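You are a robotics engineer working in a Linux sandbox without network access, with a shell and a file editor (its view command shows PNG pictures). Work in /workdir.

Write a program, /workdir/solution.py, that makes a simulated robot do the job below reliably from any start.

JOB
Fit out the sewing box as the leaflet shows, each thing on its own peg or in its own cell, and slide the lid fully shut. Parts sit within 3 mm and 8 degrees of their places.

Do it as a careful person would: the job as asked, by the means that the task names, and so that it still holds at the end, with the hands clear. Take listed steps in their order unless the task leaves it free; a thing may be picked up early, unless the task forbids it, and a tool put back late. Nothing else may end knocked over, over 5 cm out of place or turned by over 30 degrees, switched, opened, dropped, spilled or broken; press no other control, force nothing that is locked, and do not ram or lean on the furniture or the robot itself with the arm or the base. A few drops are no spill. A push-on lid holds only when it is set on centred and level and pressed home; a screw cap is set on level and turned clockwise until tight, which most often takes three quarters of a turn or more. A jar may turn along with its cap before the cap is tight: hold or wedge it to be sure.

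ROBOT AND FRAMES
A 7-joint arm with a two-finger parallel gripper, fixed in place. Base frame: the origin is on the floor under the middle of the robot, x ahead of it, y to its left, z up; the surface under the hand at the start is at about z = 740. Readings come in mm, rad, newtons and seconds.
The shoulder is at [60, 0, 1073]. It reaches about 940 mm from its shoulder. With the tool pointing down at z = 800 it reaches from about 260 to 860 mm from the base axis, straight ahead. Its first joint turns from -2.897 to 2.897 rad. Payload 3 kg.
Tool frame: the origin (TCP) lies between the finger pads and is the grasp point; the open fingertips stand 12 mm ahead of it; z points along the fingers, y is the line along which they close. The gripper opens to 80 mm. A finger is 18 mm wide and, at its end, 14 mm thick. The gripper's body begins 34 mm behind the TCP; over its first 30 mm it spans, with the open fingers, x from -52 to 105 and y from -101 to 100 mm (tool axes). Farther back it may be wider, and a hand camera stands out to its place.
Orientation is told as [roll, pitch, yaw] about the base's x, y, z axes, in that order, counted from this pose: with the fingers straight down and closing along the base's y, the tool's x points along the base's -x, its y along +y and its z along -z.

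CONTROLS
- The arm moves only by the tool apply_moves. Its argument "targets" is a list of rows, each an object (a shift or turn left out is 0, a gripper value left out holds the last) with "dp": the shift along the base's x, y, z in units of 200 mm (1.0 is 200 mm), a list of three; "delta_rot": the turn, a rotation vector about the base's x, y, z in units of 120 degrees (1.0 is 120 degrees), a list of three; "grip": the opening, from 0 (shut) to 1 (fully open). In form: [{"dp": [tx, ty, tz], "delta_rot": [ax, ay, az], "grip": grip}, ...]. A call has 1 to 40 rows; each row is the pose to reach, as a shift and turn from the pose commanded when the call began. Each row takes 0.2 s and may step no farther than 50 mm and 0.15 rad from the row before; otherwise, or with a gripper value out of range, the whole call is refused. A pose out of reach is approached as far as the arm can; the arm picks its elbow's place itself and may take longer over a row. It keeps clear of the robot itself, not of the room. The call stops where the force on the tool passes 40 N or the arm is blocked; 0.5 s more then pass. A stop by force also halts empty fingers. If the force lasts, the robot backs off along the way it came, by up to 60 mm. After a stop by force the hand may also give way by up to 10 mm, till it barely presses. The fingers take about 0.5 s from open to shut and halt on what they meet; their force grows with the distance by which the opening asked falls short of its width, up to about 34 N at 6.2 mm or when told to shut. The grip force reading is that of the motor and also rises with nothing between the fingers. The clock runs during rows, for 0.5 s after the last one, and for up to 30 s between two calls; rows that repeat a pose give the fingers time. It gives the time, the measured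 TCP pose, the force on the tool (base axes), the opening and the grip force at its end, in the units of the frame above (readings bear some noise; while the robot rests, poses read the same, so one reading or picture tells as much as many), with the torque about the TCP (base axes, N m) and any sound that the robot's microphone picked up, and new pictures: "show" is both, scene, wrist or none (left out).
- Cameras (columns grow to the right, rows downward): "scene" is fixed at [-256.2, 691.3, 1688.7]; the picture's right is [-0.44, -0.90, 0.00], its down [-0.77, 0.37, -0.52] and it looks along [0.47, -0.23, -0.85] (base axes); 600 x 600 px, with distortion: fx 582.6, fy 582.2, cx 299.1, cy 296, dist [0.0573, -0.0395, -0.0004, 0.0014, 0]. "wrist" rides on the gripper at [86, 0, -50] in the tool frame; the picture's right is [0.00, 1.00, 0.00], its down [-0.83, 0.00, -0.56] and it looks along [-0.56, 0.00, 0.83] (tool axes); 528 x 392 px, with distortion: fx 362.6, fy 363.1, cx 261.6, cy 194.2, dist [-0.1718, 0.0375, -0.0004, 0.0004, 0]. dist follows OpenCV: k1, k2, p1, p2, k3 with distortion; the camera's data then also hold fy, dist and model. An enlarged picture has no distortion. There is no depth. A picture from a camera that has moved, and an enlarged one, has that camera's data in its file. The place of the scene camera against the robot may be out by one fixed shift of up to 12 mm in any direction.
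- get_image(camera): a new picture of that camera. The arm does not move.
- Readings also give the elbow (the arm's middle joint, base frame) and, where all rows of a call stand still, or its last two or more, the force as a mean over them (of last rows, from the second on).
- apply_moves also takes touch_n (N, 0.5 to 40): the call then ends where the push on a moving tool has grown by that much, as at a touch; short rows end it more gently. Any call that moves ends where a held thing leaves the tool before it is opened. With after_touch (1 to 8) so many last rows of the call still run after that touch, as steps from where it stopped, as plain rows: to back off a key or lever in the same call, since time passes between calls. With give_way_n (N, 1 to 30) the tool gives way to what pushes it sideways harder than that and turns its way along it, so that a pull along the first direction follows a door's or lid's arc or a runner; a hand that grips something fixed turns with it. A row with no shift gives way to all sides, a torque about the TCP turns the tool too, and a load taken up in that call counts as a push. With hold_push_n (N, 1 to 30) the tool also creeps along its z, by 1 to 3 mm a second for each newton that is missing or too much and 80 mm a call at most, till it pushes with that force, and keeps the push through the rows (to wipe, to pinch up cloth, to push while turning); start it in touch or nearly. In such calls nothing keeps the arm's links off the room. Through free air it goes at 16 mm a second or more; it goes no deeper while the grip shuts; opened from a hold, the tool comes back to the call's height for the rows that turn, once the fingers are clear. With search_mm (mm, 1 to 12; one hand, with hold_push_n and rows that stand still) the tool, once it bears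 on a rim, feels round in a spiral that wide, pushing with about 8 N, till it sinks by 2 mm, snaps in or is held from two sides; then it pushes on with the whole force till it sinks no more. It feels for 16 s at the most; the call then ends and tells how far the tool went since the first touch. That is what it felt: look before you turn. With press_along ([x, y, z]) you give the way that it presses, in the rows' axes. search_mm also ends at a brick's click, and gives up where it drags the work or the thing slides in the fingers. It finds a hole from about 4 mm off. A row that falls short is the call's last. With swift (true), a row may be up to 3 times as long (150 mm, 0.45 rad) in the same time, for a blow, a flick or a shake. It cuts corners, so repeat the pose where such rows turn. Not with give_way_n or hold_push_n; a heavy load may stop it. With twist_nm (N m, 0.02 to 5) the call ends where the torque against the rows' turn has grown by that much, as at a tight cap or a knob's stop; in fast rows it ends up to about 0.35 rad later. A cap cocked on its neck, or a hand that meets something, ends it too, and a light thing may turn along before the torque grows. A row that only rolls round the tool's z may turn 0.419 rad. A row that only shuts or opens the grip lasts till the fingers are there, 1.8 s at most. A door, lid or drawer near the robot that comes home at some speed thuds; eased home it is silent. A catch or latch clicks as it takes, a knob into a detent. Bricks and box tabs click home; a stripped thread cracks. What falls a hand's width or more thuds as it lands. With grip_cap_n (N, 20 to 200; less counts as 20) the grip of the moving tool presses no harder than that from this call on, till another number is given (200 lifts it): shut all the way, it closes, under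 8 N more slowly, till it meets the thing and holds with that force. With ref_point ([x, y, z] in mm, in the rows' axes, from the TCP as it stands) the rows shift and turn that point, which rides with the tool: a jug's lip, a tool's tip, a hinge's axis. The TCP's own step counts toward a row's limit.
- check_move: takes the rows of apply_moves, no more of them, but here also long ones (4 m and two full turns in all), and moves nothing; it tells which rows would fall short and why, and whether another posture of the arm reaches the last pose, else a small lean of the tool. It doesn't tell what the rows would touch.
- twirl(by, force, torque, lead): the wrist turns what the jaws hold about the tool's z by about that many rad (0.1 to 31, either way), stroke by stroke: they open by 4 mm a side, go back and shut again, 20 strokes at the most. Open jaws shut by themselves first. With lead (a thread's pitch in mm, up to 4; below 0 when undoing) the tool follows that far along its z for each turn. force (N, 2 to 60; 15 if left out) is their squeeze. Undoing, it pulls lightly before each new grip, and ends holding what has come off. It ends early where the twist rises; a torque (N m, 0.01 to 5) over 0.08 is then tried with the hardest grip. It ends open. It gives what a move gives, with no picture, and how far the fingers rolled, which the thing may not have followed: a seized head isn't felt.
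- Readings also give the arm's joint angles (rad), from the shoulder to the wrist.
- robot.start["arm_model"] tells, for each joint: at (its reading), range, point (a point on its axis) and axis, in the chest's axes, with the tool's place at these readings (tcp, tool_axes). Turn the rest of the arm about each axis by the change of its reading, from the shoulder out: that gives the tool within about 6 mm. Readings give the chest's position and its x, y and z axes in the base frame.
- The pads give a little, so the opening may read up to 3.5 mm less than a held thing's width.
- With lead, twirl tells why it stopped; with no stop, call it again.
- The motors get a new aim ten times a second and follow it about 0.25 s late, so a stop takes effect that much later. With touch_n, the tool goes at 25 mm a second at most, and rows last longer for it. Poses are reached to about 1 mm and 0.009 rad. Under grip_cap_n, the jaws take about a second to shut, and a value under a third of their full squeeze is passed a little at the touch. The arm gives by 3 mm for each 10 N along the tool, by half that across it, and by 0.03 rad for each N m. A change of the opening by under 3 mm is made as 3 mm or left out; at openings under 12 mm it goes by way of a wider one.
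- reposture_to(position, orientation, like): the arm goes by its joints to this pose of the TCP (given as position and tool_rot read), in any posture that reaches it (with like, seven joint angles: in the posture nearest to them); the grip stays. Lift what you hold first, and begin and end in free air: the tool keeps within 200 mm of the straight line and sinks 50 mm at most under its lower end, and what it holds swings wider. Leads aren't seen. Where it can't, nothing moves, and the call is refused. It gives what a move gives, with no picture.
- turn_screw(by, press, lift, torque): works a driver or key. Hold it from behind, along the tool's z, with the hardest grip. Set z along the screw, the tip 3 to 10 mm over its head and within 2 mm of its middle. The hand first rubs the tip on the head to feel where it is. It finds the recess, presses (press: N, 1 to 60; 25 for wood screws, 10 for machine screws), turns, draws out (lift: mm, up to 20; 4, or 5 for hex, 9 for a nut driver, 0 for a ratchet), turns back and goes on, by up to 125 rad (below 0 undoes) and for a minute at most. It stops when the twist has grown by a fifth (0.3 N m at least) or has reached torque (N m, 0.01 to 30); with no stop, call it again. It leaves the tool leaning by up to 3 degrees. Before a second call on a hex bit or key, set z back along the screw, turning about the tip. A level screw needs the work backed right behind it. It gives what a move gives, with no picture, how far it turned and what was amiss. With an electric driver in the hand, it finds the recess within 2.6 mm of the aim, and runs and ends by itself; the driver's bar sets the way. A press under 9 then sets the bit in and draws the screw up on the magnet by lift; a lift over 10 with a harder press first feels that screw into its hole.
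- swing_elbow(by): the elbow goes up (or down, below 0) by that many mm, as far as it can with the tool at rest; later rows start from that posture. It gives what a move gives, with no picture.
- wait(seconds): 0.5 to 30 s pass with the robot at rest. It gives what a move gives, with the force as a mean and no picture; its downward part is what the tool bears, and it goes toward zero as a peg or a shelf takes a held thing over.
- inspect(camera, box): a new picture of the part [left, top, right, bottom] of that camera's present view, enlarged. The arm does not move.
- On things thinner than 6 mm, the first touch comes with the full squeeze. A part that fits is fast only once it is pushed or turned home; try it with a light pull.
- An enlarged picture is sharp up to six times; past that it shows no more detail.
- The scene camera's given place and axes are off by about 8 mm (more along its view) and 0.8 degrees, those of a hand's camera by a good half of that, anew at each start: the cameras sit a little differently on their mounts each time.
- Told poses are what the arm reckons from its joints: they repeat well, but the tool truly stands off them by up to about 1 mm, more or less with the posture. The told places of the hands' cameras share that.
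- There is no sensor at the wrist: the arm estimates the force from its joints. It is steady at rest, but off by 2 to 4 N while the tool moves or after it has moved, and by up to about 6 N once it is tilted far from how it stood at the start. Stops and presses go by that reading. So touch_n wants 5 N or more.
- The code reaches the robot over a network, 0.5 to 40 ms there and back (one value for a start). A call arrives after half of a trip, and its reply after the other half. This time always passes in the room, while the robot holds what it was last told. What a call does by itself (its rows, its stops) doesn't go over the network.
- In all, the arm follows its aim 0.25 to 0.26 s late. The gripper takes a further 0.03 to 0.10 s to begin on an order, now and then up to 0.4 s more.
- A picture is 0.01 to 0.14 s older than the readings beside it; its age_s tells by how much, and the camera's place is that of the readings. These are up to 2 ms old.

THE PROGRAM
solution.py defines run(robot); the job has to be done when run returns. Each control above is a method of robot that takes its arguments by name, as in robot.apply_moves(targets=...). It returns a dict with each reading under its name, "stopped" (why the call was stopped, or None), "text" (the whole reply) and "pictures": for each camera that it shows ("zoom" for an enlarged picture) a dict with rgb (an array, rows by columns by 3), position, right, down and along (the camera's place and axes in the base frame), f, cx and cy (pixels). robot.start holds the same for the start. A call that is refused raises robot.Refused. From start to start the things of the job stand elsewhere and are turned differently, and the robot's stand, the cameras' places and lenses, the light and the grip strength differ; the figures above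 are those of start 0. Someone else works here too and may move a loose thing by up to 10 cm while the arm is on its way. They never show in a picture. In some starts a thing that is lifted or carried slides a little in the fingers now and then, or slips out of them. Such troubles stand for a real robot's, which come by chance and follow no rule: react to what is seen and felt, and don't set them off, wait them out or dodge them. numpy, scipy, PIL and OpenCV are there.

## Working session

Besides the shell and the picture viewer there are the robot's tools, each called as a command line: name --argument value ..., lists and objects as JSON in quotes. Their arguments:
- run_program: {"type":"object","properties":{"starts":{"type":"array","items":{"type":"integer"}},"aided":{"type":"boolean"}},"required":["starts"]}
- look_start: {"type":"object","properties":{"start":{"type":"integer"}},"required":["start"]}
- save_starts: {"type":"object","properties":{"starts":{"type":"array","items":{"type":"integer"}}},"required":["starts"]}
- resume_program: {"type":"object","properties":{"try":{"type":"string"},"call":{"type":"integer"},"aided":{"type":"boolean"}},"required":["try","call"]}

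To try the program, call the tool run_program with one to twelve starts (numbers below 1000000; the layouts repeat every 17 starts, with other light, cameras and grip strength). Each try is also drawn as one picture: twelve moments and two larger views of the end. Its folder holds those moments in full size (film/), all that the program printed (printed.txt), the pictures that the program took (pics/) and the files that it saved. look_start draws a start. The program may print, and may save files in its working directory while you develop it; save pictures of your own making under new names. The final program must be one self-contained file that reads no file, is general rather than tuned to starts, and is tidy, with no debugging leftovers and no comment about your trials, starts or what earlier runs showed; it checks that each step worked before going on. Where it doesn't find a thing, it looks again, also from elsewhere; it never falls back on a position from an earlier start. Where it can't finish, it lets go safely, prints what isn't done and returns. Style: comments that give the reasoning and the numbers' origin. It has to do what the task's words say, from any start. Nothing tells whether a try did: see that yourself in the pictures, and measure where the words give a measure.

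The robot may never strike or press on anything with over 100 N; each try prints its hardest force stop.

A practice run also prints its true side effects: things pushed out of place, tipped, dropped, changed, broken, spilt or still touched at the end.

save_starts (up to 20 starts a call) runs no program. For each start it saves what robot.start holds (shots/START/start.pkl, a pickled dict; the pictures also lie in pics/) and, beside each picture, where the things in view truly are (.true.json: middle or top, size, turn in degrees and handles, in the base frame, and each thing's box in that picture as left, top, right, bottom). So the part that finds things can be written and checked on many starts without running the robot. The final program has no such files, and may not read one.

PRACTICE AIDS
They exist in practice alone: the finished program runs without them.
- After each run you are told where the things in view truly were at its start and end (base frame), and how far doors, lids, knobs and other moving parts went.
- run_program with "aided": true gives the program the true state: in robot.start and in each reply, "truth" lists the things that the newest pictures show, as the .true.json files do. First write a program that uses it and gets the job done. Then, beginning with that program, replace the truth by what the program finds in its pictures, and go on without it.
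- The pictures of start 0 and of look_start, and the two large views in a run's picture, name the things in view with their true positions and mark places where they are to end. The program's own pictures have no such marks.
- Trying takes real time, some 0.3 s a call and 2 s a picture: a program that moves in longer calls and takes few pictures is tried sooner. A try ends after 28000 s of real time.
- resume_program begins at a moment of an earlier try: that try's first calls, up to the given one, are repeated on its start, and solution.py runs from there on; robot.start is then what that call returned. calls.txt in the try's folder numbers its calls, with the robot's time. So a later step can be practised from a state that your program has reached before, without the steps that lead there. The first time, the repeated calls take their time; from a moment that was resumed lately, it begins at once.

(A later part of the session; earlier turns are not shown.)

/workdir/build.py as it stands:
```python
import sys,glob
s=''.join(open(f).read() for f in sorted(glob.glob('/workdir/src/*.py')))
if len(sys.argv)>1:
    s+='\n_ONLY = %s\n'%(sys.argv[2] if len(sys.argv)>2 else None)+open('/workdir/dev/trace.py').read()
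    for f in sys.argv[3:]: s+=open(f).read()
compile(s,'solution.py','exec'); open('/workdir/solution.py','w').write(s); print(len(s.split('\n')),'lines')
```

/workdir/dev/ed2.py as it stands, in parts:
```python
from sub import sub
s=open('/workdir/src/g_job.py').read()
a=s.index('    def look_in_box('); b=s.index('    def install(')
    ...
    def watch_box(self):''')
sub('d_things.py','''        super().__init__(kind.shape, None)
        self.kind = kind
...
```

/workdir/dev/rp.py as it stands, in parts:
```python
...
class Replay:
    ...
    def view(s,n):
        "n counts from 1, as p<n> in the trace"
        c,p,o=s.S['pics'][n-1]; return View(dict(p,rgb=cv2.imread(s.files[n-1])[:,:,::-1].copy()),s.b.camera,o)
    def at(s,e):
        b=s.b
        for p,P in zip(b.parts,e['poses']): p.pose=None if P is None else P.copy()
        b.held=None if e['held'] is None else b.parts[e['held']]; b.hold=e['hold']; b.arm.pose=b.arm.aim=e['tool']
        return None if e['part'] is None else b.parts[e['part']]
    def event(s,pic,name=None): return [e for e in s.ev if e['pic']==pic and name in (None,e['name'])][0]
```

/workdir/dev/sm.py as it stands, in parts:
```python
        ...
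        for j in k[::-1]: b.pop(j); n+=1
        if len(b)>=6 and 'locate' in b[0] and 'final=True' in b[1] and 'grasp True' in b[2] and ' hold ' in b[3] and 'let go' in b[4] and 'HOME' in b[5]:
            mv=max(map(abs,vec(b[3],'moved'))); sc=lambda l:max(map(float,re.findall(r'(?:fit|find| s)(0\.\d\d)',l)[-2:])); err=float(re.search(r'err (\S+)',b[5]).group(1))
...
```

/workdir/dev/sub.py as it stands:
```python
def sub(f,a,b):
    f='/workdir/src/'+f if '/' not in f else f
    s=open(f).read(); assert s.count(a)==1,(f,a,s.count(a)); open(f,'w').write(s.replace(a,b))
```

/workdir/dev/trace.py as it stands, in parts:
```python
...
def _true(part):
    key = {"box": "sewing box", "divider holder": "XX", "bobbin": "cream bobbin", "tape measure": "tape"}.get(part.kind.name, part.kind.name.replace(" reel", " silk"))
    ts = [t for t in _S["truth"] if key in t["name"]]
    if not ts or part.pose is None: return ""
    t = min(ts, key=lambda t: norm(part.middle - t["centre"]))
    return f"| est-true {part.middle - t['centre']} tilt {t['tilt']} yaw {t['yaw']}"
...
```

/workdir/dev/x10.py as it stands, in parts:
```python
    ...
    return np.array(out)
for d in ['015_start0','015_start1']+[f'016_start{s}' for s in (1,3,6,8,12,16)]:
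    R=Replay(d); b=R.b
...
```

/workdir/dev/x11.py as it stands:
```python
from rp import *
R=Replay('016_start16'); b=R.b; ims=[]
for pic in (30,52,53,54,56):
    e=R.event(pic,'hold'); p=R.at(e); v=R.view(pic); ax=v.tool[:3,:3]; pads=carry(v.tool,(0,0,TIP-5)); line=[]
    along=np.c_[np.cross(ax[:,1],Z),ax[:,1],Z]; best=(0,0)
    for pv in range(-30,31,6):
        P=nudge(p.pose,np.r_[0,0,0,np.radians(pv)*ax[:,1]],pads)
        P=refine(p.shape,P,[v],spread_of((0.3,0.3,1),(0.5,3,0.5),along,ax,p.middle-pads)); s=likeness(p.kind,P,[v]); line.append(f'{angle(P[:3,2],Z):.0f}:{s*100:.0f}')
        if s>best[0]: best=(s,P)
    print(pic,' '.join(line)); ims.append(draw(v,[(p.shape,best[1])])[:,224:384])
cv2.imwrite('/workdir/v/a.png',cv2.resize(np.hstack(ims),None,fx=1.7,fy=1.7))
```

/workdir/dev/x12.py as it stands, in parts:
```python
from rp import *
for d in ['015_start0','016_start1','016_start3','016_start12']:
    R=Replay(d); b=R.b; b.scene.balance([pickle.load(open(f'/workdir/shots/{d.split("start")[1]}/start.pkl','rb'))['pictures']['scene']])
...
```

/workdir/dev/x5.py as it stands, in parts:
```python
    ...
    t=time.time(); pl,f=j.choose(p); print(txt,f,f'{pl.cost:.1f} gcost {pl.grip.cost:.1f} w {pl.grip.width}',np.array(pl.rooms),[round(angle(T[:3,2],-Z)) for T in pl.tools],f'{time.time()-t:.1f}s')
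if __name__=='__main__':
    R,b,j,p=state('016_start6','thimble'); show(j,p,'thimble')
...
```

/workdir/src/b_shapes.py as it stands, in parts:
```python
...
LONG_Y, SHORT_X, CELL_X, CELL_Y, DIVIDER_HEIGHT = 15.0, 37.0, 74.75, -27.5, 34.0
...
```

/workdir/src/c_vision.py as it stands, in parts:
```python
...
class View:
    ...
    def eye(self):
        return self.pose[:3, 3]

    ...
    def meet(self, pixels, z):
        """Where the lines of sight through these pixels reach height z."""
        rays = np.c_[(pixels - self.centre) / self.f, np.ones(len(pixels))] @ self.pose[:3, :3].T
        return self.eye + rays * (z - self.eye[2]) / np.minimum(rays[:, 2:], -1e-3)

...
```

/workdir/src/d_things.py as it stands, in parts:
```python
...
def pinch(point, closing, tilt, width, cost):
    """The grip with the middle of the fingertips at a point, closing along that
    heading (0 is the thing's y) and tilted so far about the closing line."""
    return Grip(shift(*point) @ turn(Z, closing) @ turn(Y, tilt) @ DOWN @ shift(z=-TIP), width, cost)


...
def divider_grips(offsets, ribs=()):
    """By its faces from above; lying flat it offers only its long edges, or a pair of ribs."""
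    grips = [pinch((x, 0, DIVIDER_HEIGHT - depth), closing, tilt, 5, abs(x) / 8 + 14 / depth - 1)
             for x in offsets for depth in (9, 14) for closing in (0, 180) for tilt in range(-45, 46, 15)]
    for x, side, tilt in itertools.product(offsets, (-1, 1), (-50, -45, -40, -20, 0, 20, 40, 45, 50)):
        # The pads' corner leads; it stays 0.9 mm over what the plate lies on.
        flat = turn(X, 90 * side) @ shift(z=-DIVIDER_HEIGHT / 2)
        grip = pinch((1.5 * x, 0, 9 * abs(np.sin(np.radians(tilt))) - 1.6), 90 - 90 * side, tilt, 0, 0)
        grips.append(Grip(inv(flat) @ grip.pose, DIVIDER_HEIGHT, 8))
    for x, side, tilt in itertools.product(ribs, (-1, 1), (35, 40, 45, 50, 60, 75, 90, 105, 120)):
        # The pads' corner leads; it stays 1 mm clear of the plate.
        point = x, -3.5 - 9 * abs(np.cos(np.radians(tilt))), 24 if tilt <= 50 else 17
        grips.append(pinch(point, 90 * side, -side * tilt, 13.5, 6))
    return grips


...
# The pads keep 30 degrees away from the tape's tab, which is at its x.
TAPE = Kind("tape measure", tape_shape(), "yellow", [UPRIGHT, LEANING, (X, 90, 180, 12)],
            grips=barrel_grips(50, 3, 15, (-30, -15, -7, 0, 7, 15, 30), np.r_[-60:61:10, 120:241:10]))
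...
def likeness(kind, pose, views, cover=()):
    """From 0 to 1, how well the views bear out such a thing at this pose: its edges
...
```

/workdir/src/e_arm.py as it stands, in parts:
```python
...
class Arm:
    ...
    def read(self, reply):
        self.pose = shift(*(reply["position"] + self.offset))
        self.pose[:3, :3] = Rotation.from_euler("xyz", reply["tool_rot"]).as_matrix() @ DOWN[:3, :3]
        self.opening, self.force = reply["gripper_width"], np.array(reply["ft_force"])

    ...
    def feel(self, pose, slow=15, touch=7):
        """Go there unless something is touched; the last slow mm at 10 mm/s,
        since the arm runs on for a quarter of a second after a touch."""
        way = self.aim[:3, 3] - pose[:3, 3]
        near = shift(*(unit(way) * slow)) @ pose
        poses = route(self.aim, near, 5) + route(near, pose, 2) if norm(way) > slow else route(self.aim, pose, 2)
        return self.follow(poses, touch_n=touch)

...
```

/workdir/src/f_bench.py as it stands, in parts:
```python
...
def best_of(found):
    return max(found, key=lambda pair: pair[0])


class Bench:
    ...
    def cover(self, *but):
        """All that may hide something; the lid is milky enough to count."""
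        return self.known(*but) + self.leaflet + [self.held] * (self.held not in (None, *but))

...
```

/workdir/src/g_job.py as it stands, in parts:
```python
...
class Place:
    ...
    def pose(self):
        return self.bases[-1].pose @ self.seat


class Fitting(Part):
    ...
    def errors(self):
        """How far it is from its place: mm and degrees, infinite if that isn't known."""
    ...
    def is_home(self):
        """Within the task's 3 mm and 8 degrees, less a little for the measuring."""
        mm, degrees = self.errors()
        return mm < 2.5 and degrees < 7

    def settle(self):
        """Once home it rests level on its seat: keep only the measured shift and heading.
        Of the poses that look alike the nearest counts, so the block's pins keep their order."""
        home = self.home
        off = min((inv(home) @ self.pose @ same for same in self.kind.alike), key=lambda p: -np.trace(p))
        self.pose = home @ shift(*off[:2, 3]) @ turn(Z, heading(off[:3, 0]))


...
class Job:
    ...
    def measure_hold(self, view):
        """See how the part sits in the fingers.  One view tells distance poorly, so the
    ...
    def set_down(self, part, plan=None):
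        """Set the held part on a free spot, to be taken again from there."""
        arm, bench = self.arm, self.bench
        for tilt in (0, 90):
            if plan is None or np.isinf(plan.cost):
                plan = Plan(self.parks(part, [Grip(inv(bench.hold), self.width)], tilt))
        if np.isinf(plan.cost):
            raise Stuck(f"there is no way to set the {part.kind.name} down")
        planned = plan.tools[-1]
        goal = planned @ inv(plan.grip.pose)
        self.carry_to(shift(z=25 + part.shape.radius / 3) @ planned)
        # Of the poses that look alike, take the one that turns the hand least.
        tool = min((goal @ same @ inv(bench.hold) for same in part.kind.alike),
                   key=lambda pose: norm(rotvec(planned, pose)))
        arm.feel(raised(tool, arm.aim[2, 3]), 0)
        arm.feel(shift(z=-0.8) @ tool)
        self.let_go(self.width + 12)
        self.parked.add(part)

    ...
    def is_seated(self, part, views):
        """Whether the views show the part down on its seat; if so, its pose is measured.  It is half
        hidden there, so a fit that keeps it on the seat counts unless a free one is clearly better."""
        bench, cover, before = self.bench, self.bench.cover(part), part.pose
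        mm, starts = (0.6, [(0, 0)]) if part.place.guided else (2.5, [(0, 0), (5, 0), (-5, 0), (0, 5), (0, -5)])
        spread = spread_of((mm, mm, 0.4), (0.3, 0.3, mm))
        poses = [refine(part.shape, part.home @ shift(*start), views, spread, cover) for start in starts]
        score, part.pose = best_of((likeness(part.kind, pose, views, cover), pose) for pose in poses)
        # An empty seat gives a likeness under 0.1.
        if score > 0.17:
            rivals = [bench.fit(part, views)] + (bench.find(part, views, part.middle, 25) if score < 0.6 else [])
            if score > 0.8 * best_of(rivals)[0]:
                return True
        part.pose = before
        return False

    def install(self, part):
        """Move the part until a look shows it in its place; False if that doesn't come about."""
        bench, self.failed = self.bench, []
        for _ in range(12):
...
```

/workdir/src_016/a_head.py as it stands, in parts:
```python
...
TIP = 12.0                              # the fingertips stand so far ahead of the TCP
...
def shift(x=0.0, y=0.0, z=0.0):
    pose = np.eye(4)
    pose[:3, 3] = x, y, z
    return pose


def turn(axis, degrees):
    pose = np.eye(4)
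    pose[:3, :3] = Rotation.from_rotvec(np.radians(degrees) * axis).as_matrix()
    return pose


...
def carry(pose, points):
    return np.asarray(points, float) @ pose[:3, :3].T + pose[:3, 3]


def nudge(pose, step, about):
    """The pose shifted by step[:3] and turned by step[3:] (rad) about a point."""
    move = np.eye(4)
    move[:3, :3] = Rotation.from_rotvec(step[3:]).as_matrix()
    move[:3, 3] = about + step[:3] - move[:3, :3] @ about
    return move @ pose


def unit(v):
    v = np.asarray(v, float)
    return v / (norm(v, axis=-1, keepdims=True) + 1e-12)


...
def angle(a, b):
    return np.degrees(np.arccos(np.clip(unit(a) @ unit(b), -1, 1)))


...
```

```bash
cd /workdir/dev && python3 - <<'EOF'
from sub import sub
sub('d_things.py','''    for x, side, tilt in itertools.product(offsets, (-1, 1), (-50, -45, -40, -20, 0, 20, 40, 45, 50)):
        # The pads' corner leads; it stays 0.9 mm over what the plate lies on.
        flat = turn(X, 90 * side) @ shift(z=-DIVIDER_HEIGHT / 2)
        grip = pinch((1.5 * x, 0, 9 * abs(np.sin(np.radians(tilt))) - 1.6), 90 - 90 * side, tilt, 0, 0)
''','''    for x, side, closing, tilt in itertools.product(offsets, (-1, 1), (0, 180), (-50, -45, -40, 0, 40, 45, 50)):
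        # The pads' corner leads; it stays 0.9 mm over what the plate lies on.
        flat = turn(X, 90 * side) @ shift(z=-DIVIDER_HEIGHT / 2)
        grip = pinch((1.5 * x, 0, 9 * abs(np.sin(np.radians(tilt))) - 1.6), closing, tilt, 0, 0)
''')
EOF
cat > x14.py <<'EOF'
from rp import *
from multiprocessing import Pool
def one(d):
    R=Replay(d); b=R.b; j=R.job; out=[]
    for e in R.ev:
        if e['name']!='locate': continue
        p=R.at(e)
        if not hasattr(p,'place') or p.place.bases[-1].pose is None: continue
        def true_off(q):
            key={"bobbin":"cream bobbin","tape measure":"tape"}.get(q.kind.name,q.kind.name.replace(" reel"," silk"))
            return min([norm(carry(q.home,q.shape.middle)-t['centre']) for t in e['truth'] if key in t['name']]+[99])
        if true_off(p)>8: continue
        views=[R.view(e['pic']-1),R.view(e['pic'])]
        if norm(views[0].meet(views[0].centre[None],770)-carry(p.home,p.shape.middle))>60: continue
        t=time.time(); p.pose=p.home; r=j.is_seated(p,views); out.append((p.kind.name,r,p.is_home(),round(likeness(p.kind,p.pose,views,b.cover(p)),2),round(p.errors()[0],1),round(true_off(p),1),d,e['pic'],round(time.time()-t)))
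    return out
if __name__=='__main__':
    res=sum(Pool(2).map(one,['015_start0']+[f'016_start{s}' for s in (1,3,6,8,12,16)]),[])
    print(len(res),'checks; time',sum(r[-1] for r in res))
    for r in res:
        if not (r[1] and r[2]) or r[3]<0.33 or r[5]>2.4: print(*r)
EOF
OMP_NUM_THREADS=1 timeout 550 python3 x14.py
cat > x15.py <<'EOF'
from rp import *
R=Replay('016_start16'); b=R.b; j=R.job; j.bias=np.eye(4)
for pic in (30,52,53,54,56):
    e=R.event(pic,'hold'); p=R.at(e); v=R.view(pic)
    up=p.pose[:3,2]; pads=carry(v.tool,(0,0,TIP-5)); 
    p.pose=nudge(p.pose,np.r_[0,0,0,unit(np.cross(up,Z))*np.radians(angle(up,Z))],pads)
    s=j.measure_hold(v); print(pic,f'{s:.2f} tilt {angle(p.pose[:3,2],Z):.1f}')
EOF
OMP_NUM_THREADS=1 timeout 100 python3 x15.py
```

```text
104 checks; time 135
bobbin True True 0.56 0.6 2.8 016_start1 81 1
bobbin True True 0.53 1.0 2.7 016_start1 97 1
bobbin True True 0.57 0.8 3.2 016_start6 89 1
bobbin True True 0.53 1.3 3.4 016_start6 95 1
bobbin True True 0.53 1.0 3.4 016_start6 101 1
bobbin True True 0.49 1.1 2.7 016_start6 111 1
short divider False True 0.4 0.0 0.9 016_start8 32 1
bobbin False True 0.15 0.0 2.9 016_start12 99 1
bobbin True True 0.45 1.3 2.6 016_start12 105 1
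short divider True True 0.34 0.1 2.8 016_start16 32 4
short divider False True 0.29 0.0 2.5 016_start16 64 1
short divider True True 0.38 1.0 2.5 016_start16 67 4
pink reel True True 0.66 0.5 2.9 016_start16 73 0
bobbin block True True 0.31 2.1 3.8 016_start16 141 3
bobbin True True 0.61 0.9 3.2 016_start16 165 0
bobbin True True 0.48 0.7 2.7 016_start16 175 1
tape measure True True 0.55 1.9 3.3 016_start16 183 1
30 0.42 tilt 0.5
52 0.44 tilt 1.1
53 0.44 tilt 1.1
54 0.37 tilt 0.5
56 0.36 tilt 12.1
```

```bash
cd /workdir/dev && OMP_NUM_THREADS=1 timeout 200 python3 x11.py; grep -n "p5[0-7]\]" ../runs/016_start16/trace.txt | cut -c1-230
```

```text
30 29:12 22:19 13:31 8:33 1:44 1:43 4:36 8:36 16:33 20:30 31:14
52 23:24 21:26 13:28 7:32 2:36 1:44 5:37 9:37 14:38 22:30 32:16
53 23:27 21:30 13:32 7:36 3:45 2:45 2:40 8:37 12:37 21:29 24:26
54 33:40 28:39 14:48 13:47 9:46 5:38 1:34 7:35 12:35 19:33 29:22
56 27:41 26:41 15:46 12:44 12:45 3:36 6:34 9:33 13:33 20:29 28:18
37:[272s p50] locate short divider fit0.45 find0.46 HOME err 4.1 mm 0.3 deg [-1.5  1.6 -3.5] | est-true [-3.6 -0.5 -3.5] tilt 0 yaw 32.0
38:[272s p50]   plan final=True cost 0.0 grip 0.0 w 5 rooms [10. 10.] (tilt 0 spin -63 r 711) (tilt 0 spin -63 r 712)
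39:[283s p51]   grasp True opening 4.4
40:[286s p52]   hold 0.39 moved [-0.4  0.7  0.3] turned [0.5 0.8 0.2] w 4.4 | est-true [-3.3 -1.  -2.5] tilt 0 yaw 31.0
41:[286s p52]   track box True 0.50 [525.6 588.9 747.4] -59.0
42:[292s p52]    STOP stopped in row 3: the force on the tool changed by as much as was asked; the commanded pose now lies on the ro [521.5, 543.0, 814.0] [-1.0, -1.5, 0.8] 4.4 []
43:[294s p53]   hold 0.42 moved [0. 0. 0.] turned [ 0.1 -0.  -0.1] w 4.4 | est-true [-4.1 -1.3 -2.1] tilt 4 yaw 32.0
44:[294s p53]   track box True 0.50 [526.5 589.5 747.6] -58.9
45:[300s p53]    STOP stopped in row 6: the force on the tool changed by as much as was asked; the commanded pose now lies on the ro [522.5, 543.7, 804.4] [-1.8, -0.4, 0.2] 4.6 []
46:[301s p54]   hold 0.39 moved [ 0.1  0.  -0.3] turned [ 0.  -0.5  0.1] w 4.5 | est-true [-4.7 -2.2 -4.8] tilt 19 yaw 31.0
47:[308s p54]    STOP stopped in row 7: the force on the tool changed by as much as was asked; the commanded pose now lies on the ro [523.4, 544.9, 803.1] [-2.4, 0.6, 1.0] 4.5 []
48:[310s p55]   hold 0.40 moved [ 0.1  0.  -0.3] turned [ 0.2 -0.5  0.2] w 4.5 | est-true [-5.1 -2.  -5.5] tilt 19 yaw 31.0
49:[317s p55]    STOP stopped in row 9: the force on the tool changed by as much as was asked; the commanded pose now lies on the ro [523.1, 543.0, 796.7] [-3.6, -0.5, -1.2] 4.5 []
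50:[319s p56]   hold 0.37 moved [ 0.1  0.1 -0.4] turned [-0.  -0.6  0. ] w 4.6 | est-true [-5.7 -2.6 -6.3] tilt 27 yaw 32.0
51:[326s p56]    STOP stopped in row 10: the force on the tool changed by as much as was asked; the commanded pose now lies on the r [524.6, 544.4, 796.7] [-3.2, -1.6, 3.2] 4.5 []
52:[328s p57]   hold 0.36 moved [ 0.1  0.  -0.3] turned [ 0.1 -0.5  0.1] w 4.6 | est-true [-5.2 -3.2 -7.5] tilt 28 yaw 32.0
53:[335s p57]    STOP stopped in row 10: the force on the tool changed by as much as was asked; the commanded pose now lies on the r [523.4, 543.1, 796.5] [-1.5, -0.4, 3.7] 4.6 []
```

View /workdir/v/a.png

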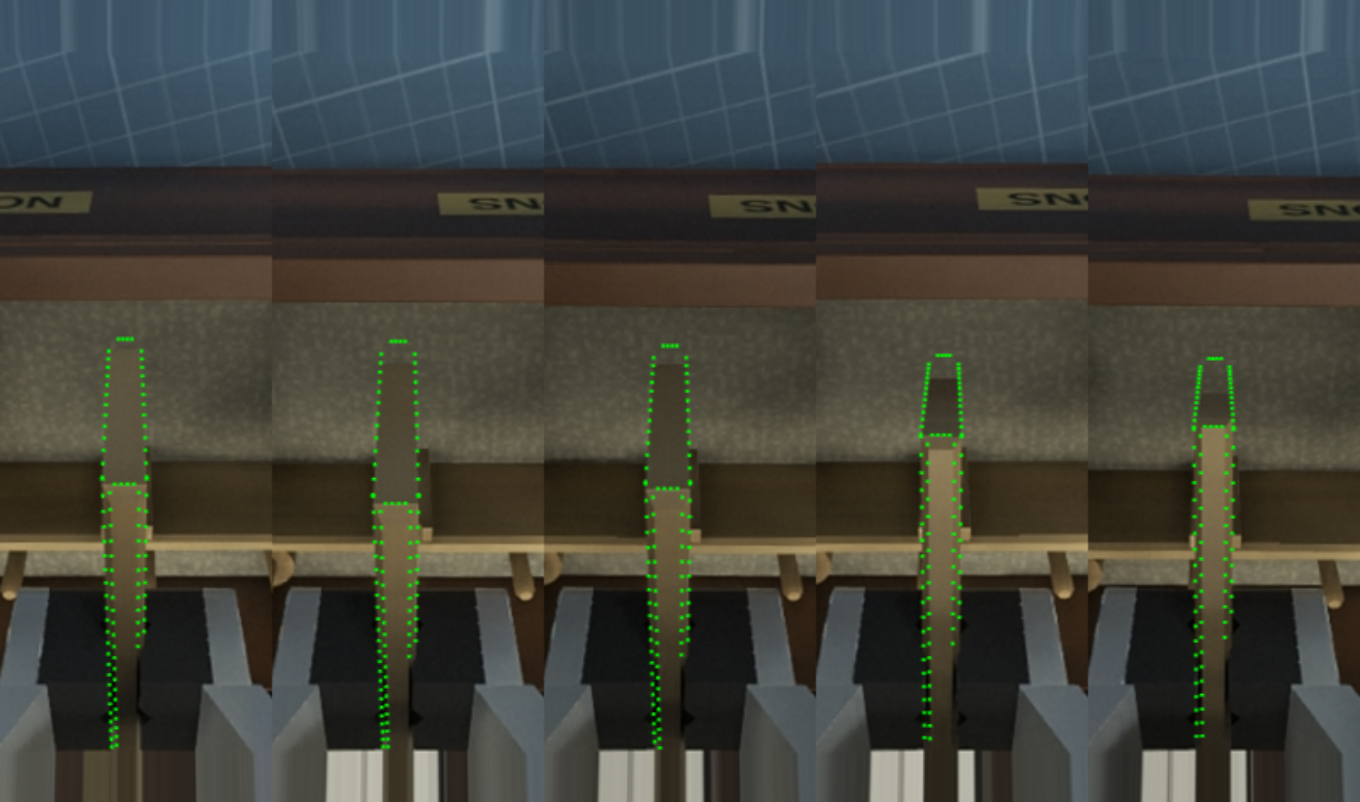

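```bash
cd /workdir/dev && python3 - <<'EOF'
from sub import sub
sub('g_job.py','''            if score > 0.8 * best_of(rivals)[0]:
                return True
        part.pose = before
''','''            if score > 0.8 * best_of(rivals)[0]:
                return True
            part.pose = best_of(rivals)[1]
            if part.is_home():
                part.settle()
                return True
        part.pose = before
''')
sub('g_job.py','''        arm.feel(shift(z=-0.8) @ tool)
''','''        # 12 N level a divider that has pivoted between the pads.
        arm.feel(shift(z=-0.8) @ tool, touch=12)
''')
s=open('sm.py').read()
print(s.count("'HOME' in b[5]"))
EOF
cd .. && python3 build.py dev
```

```text
1
2293 lines
```

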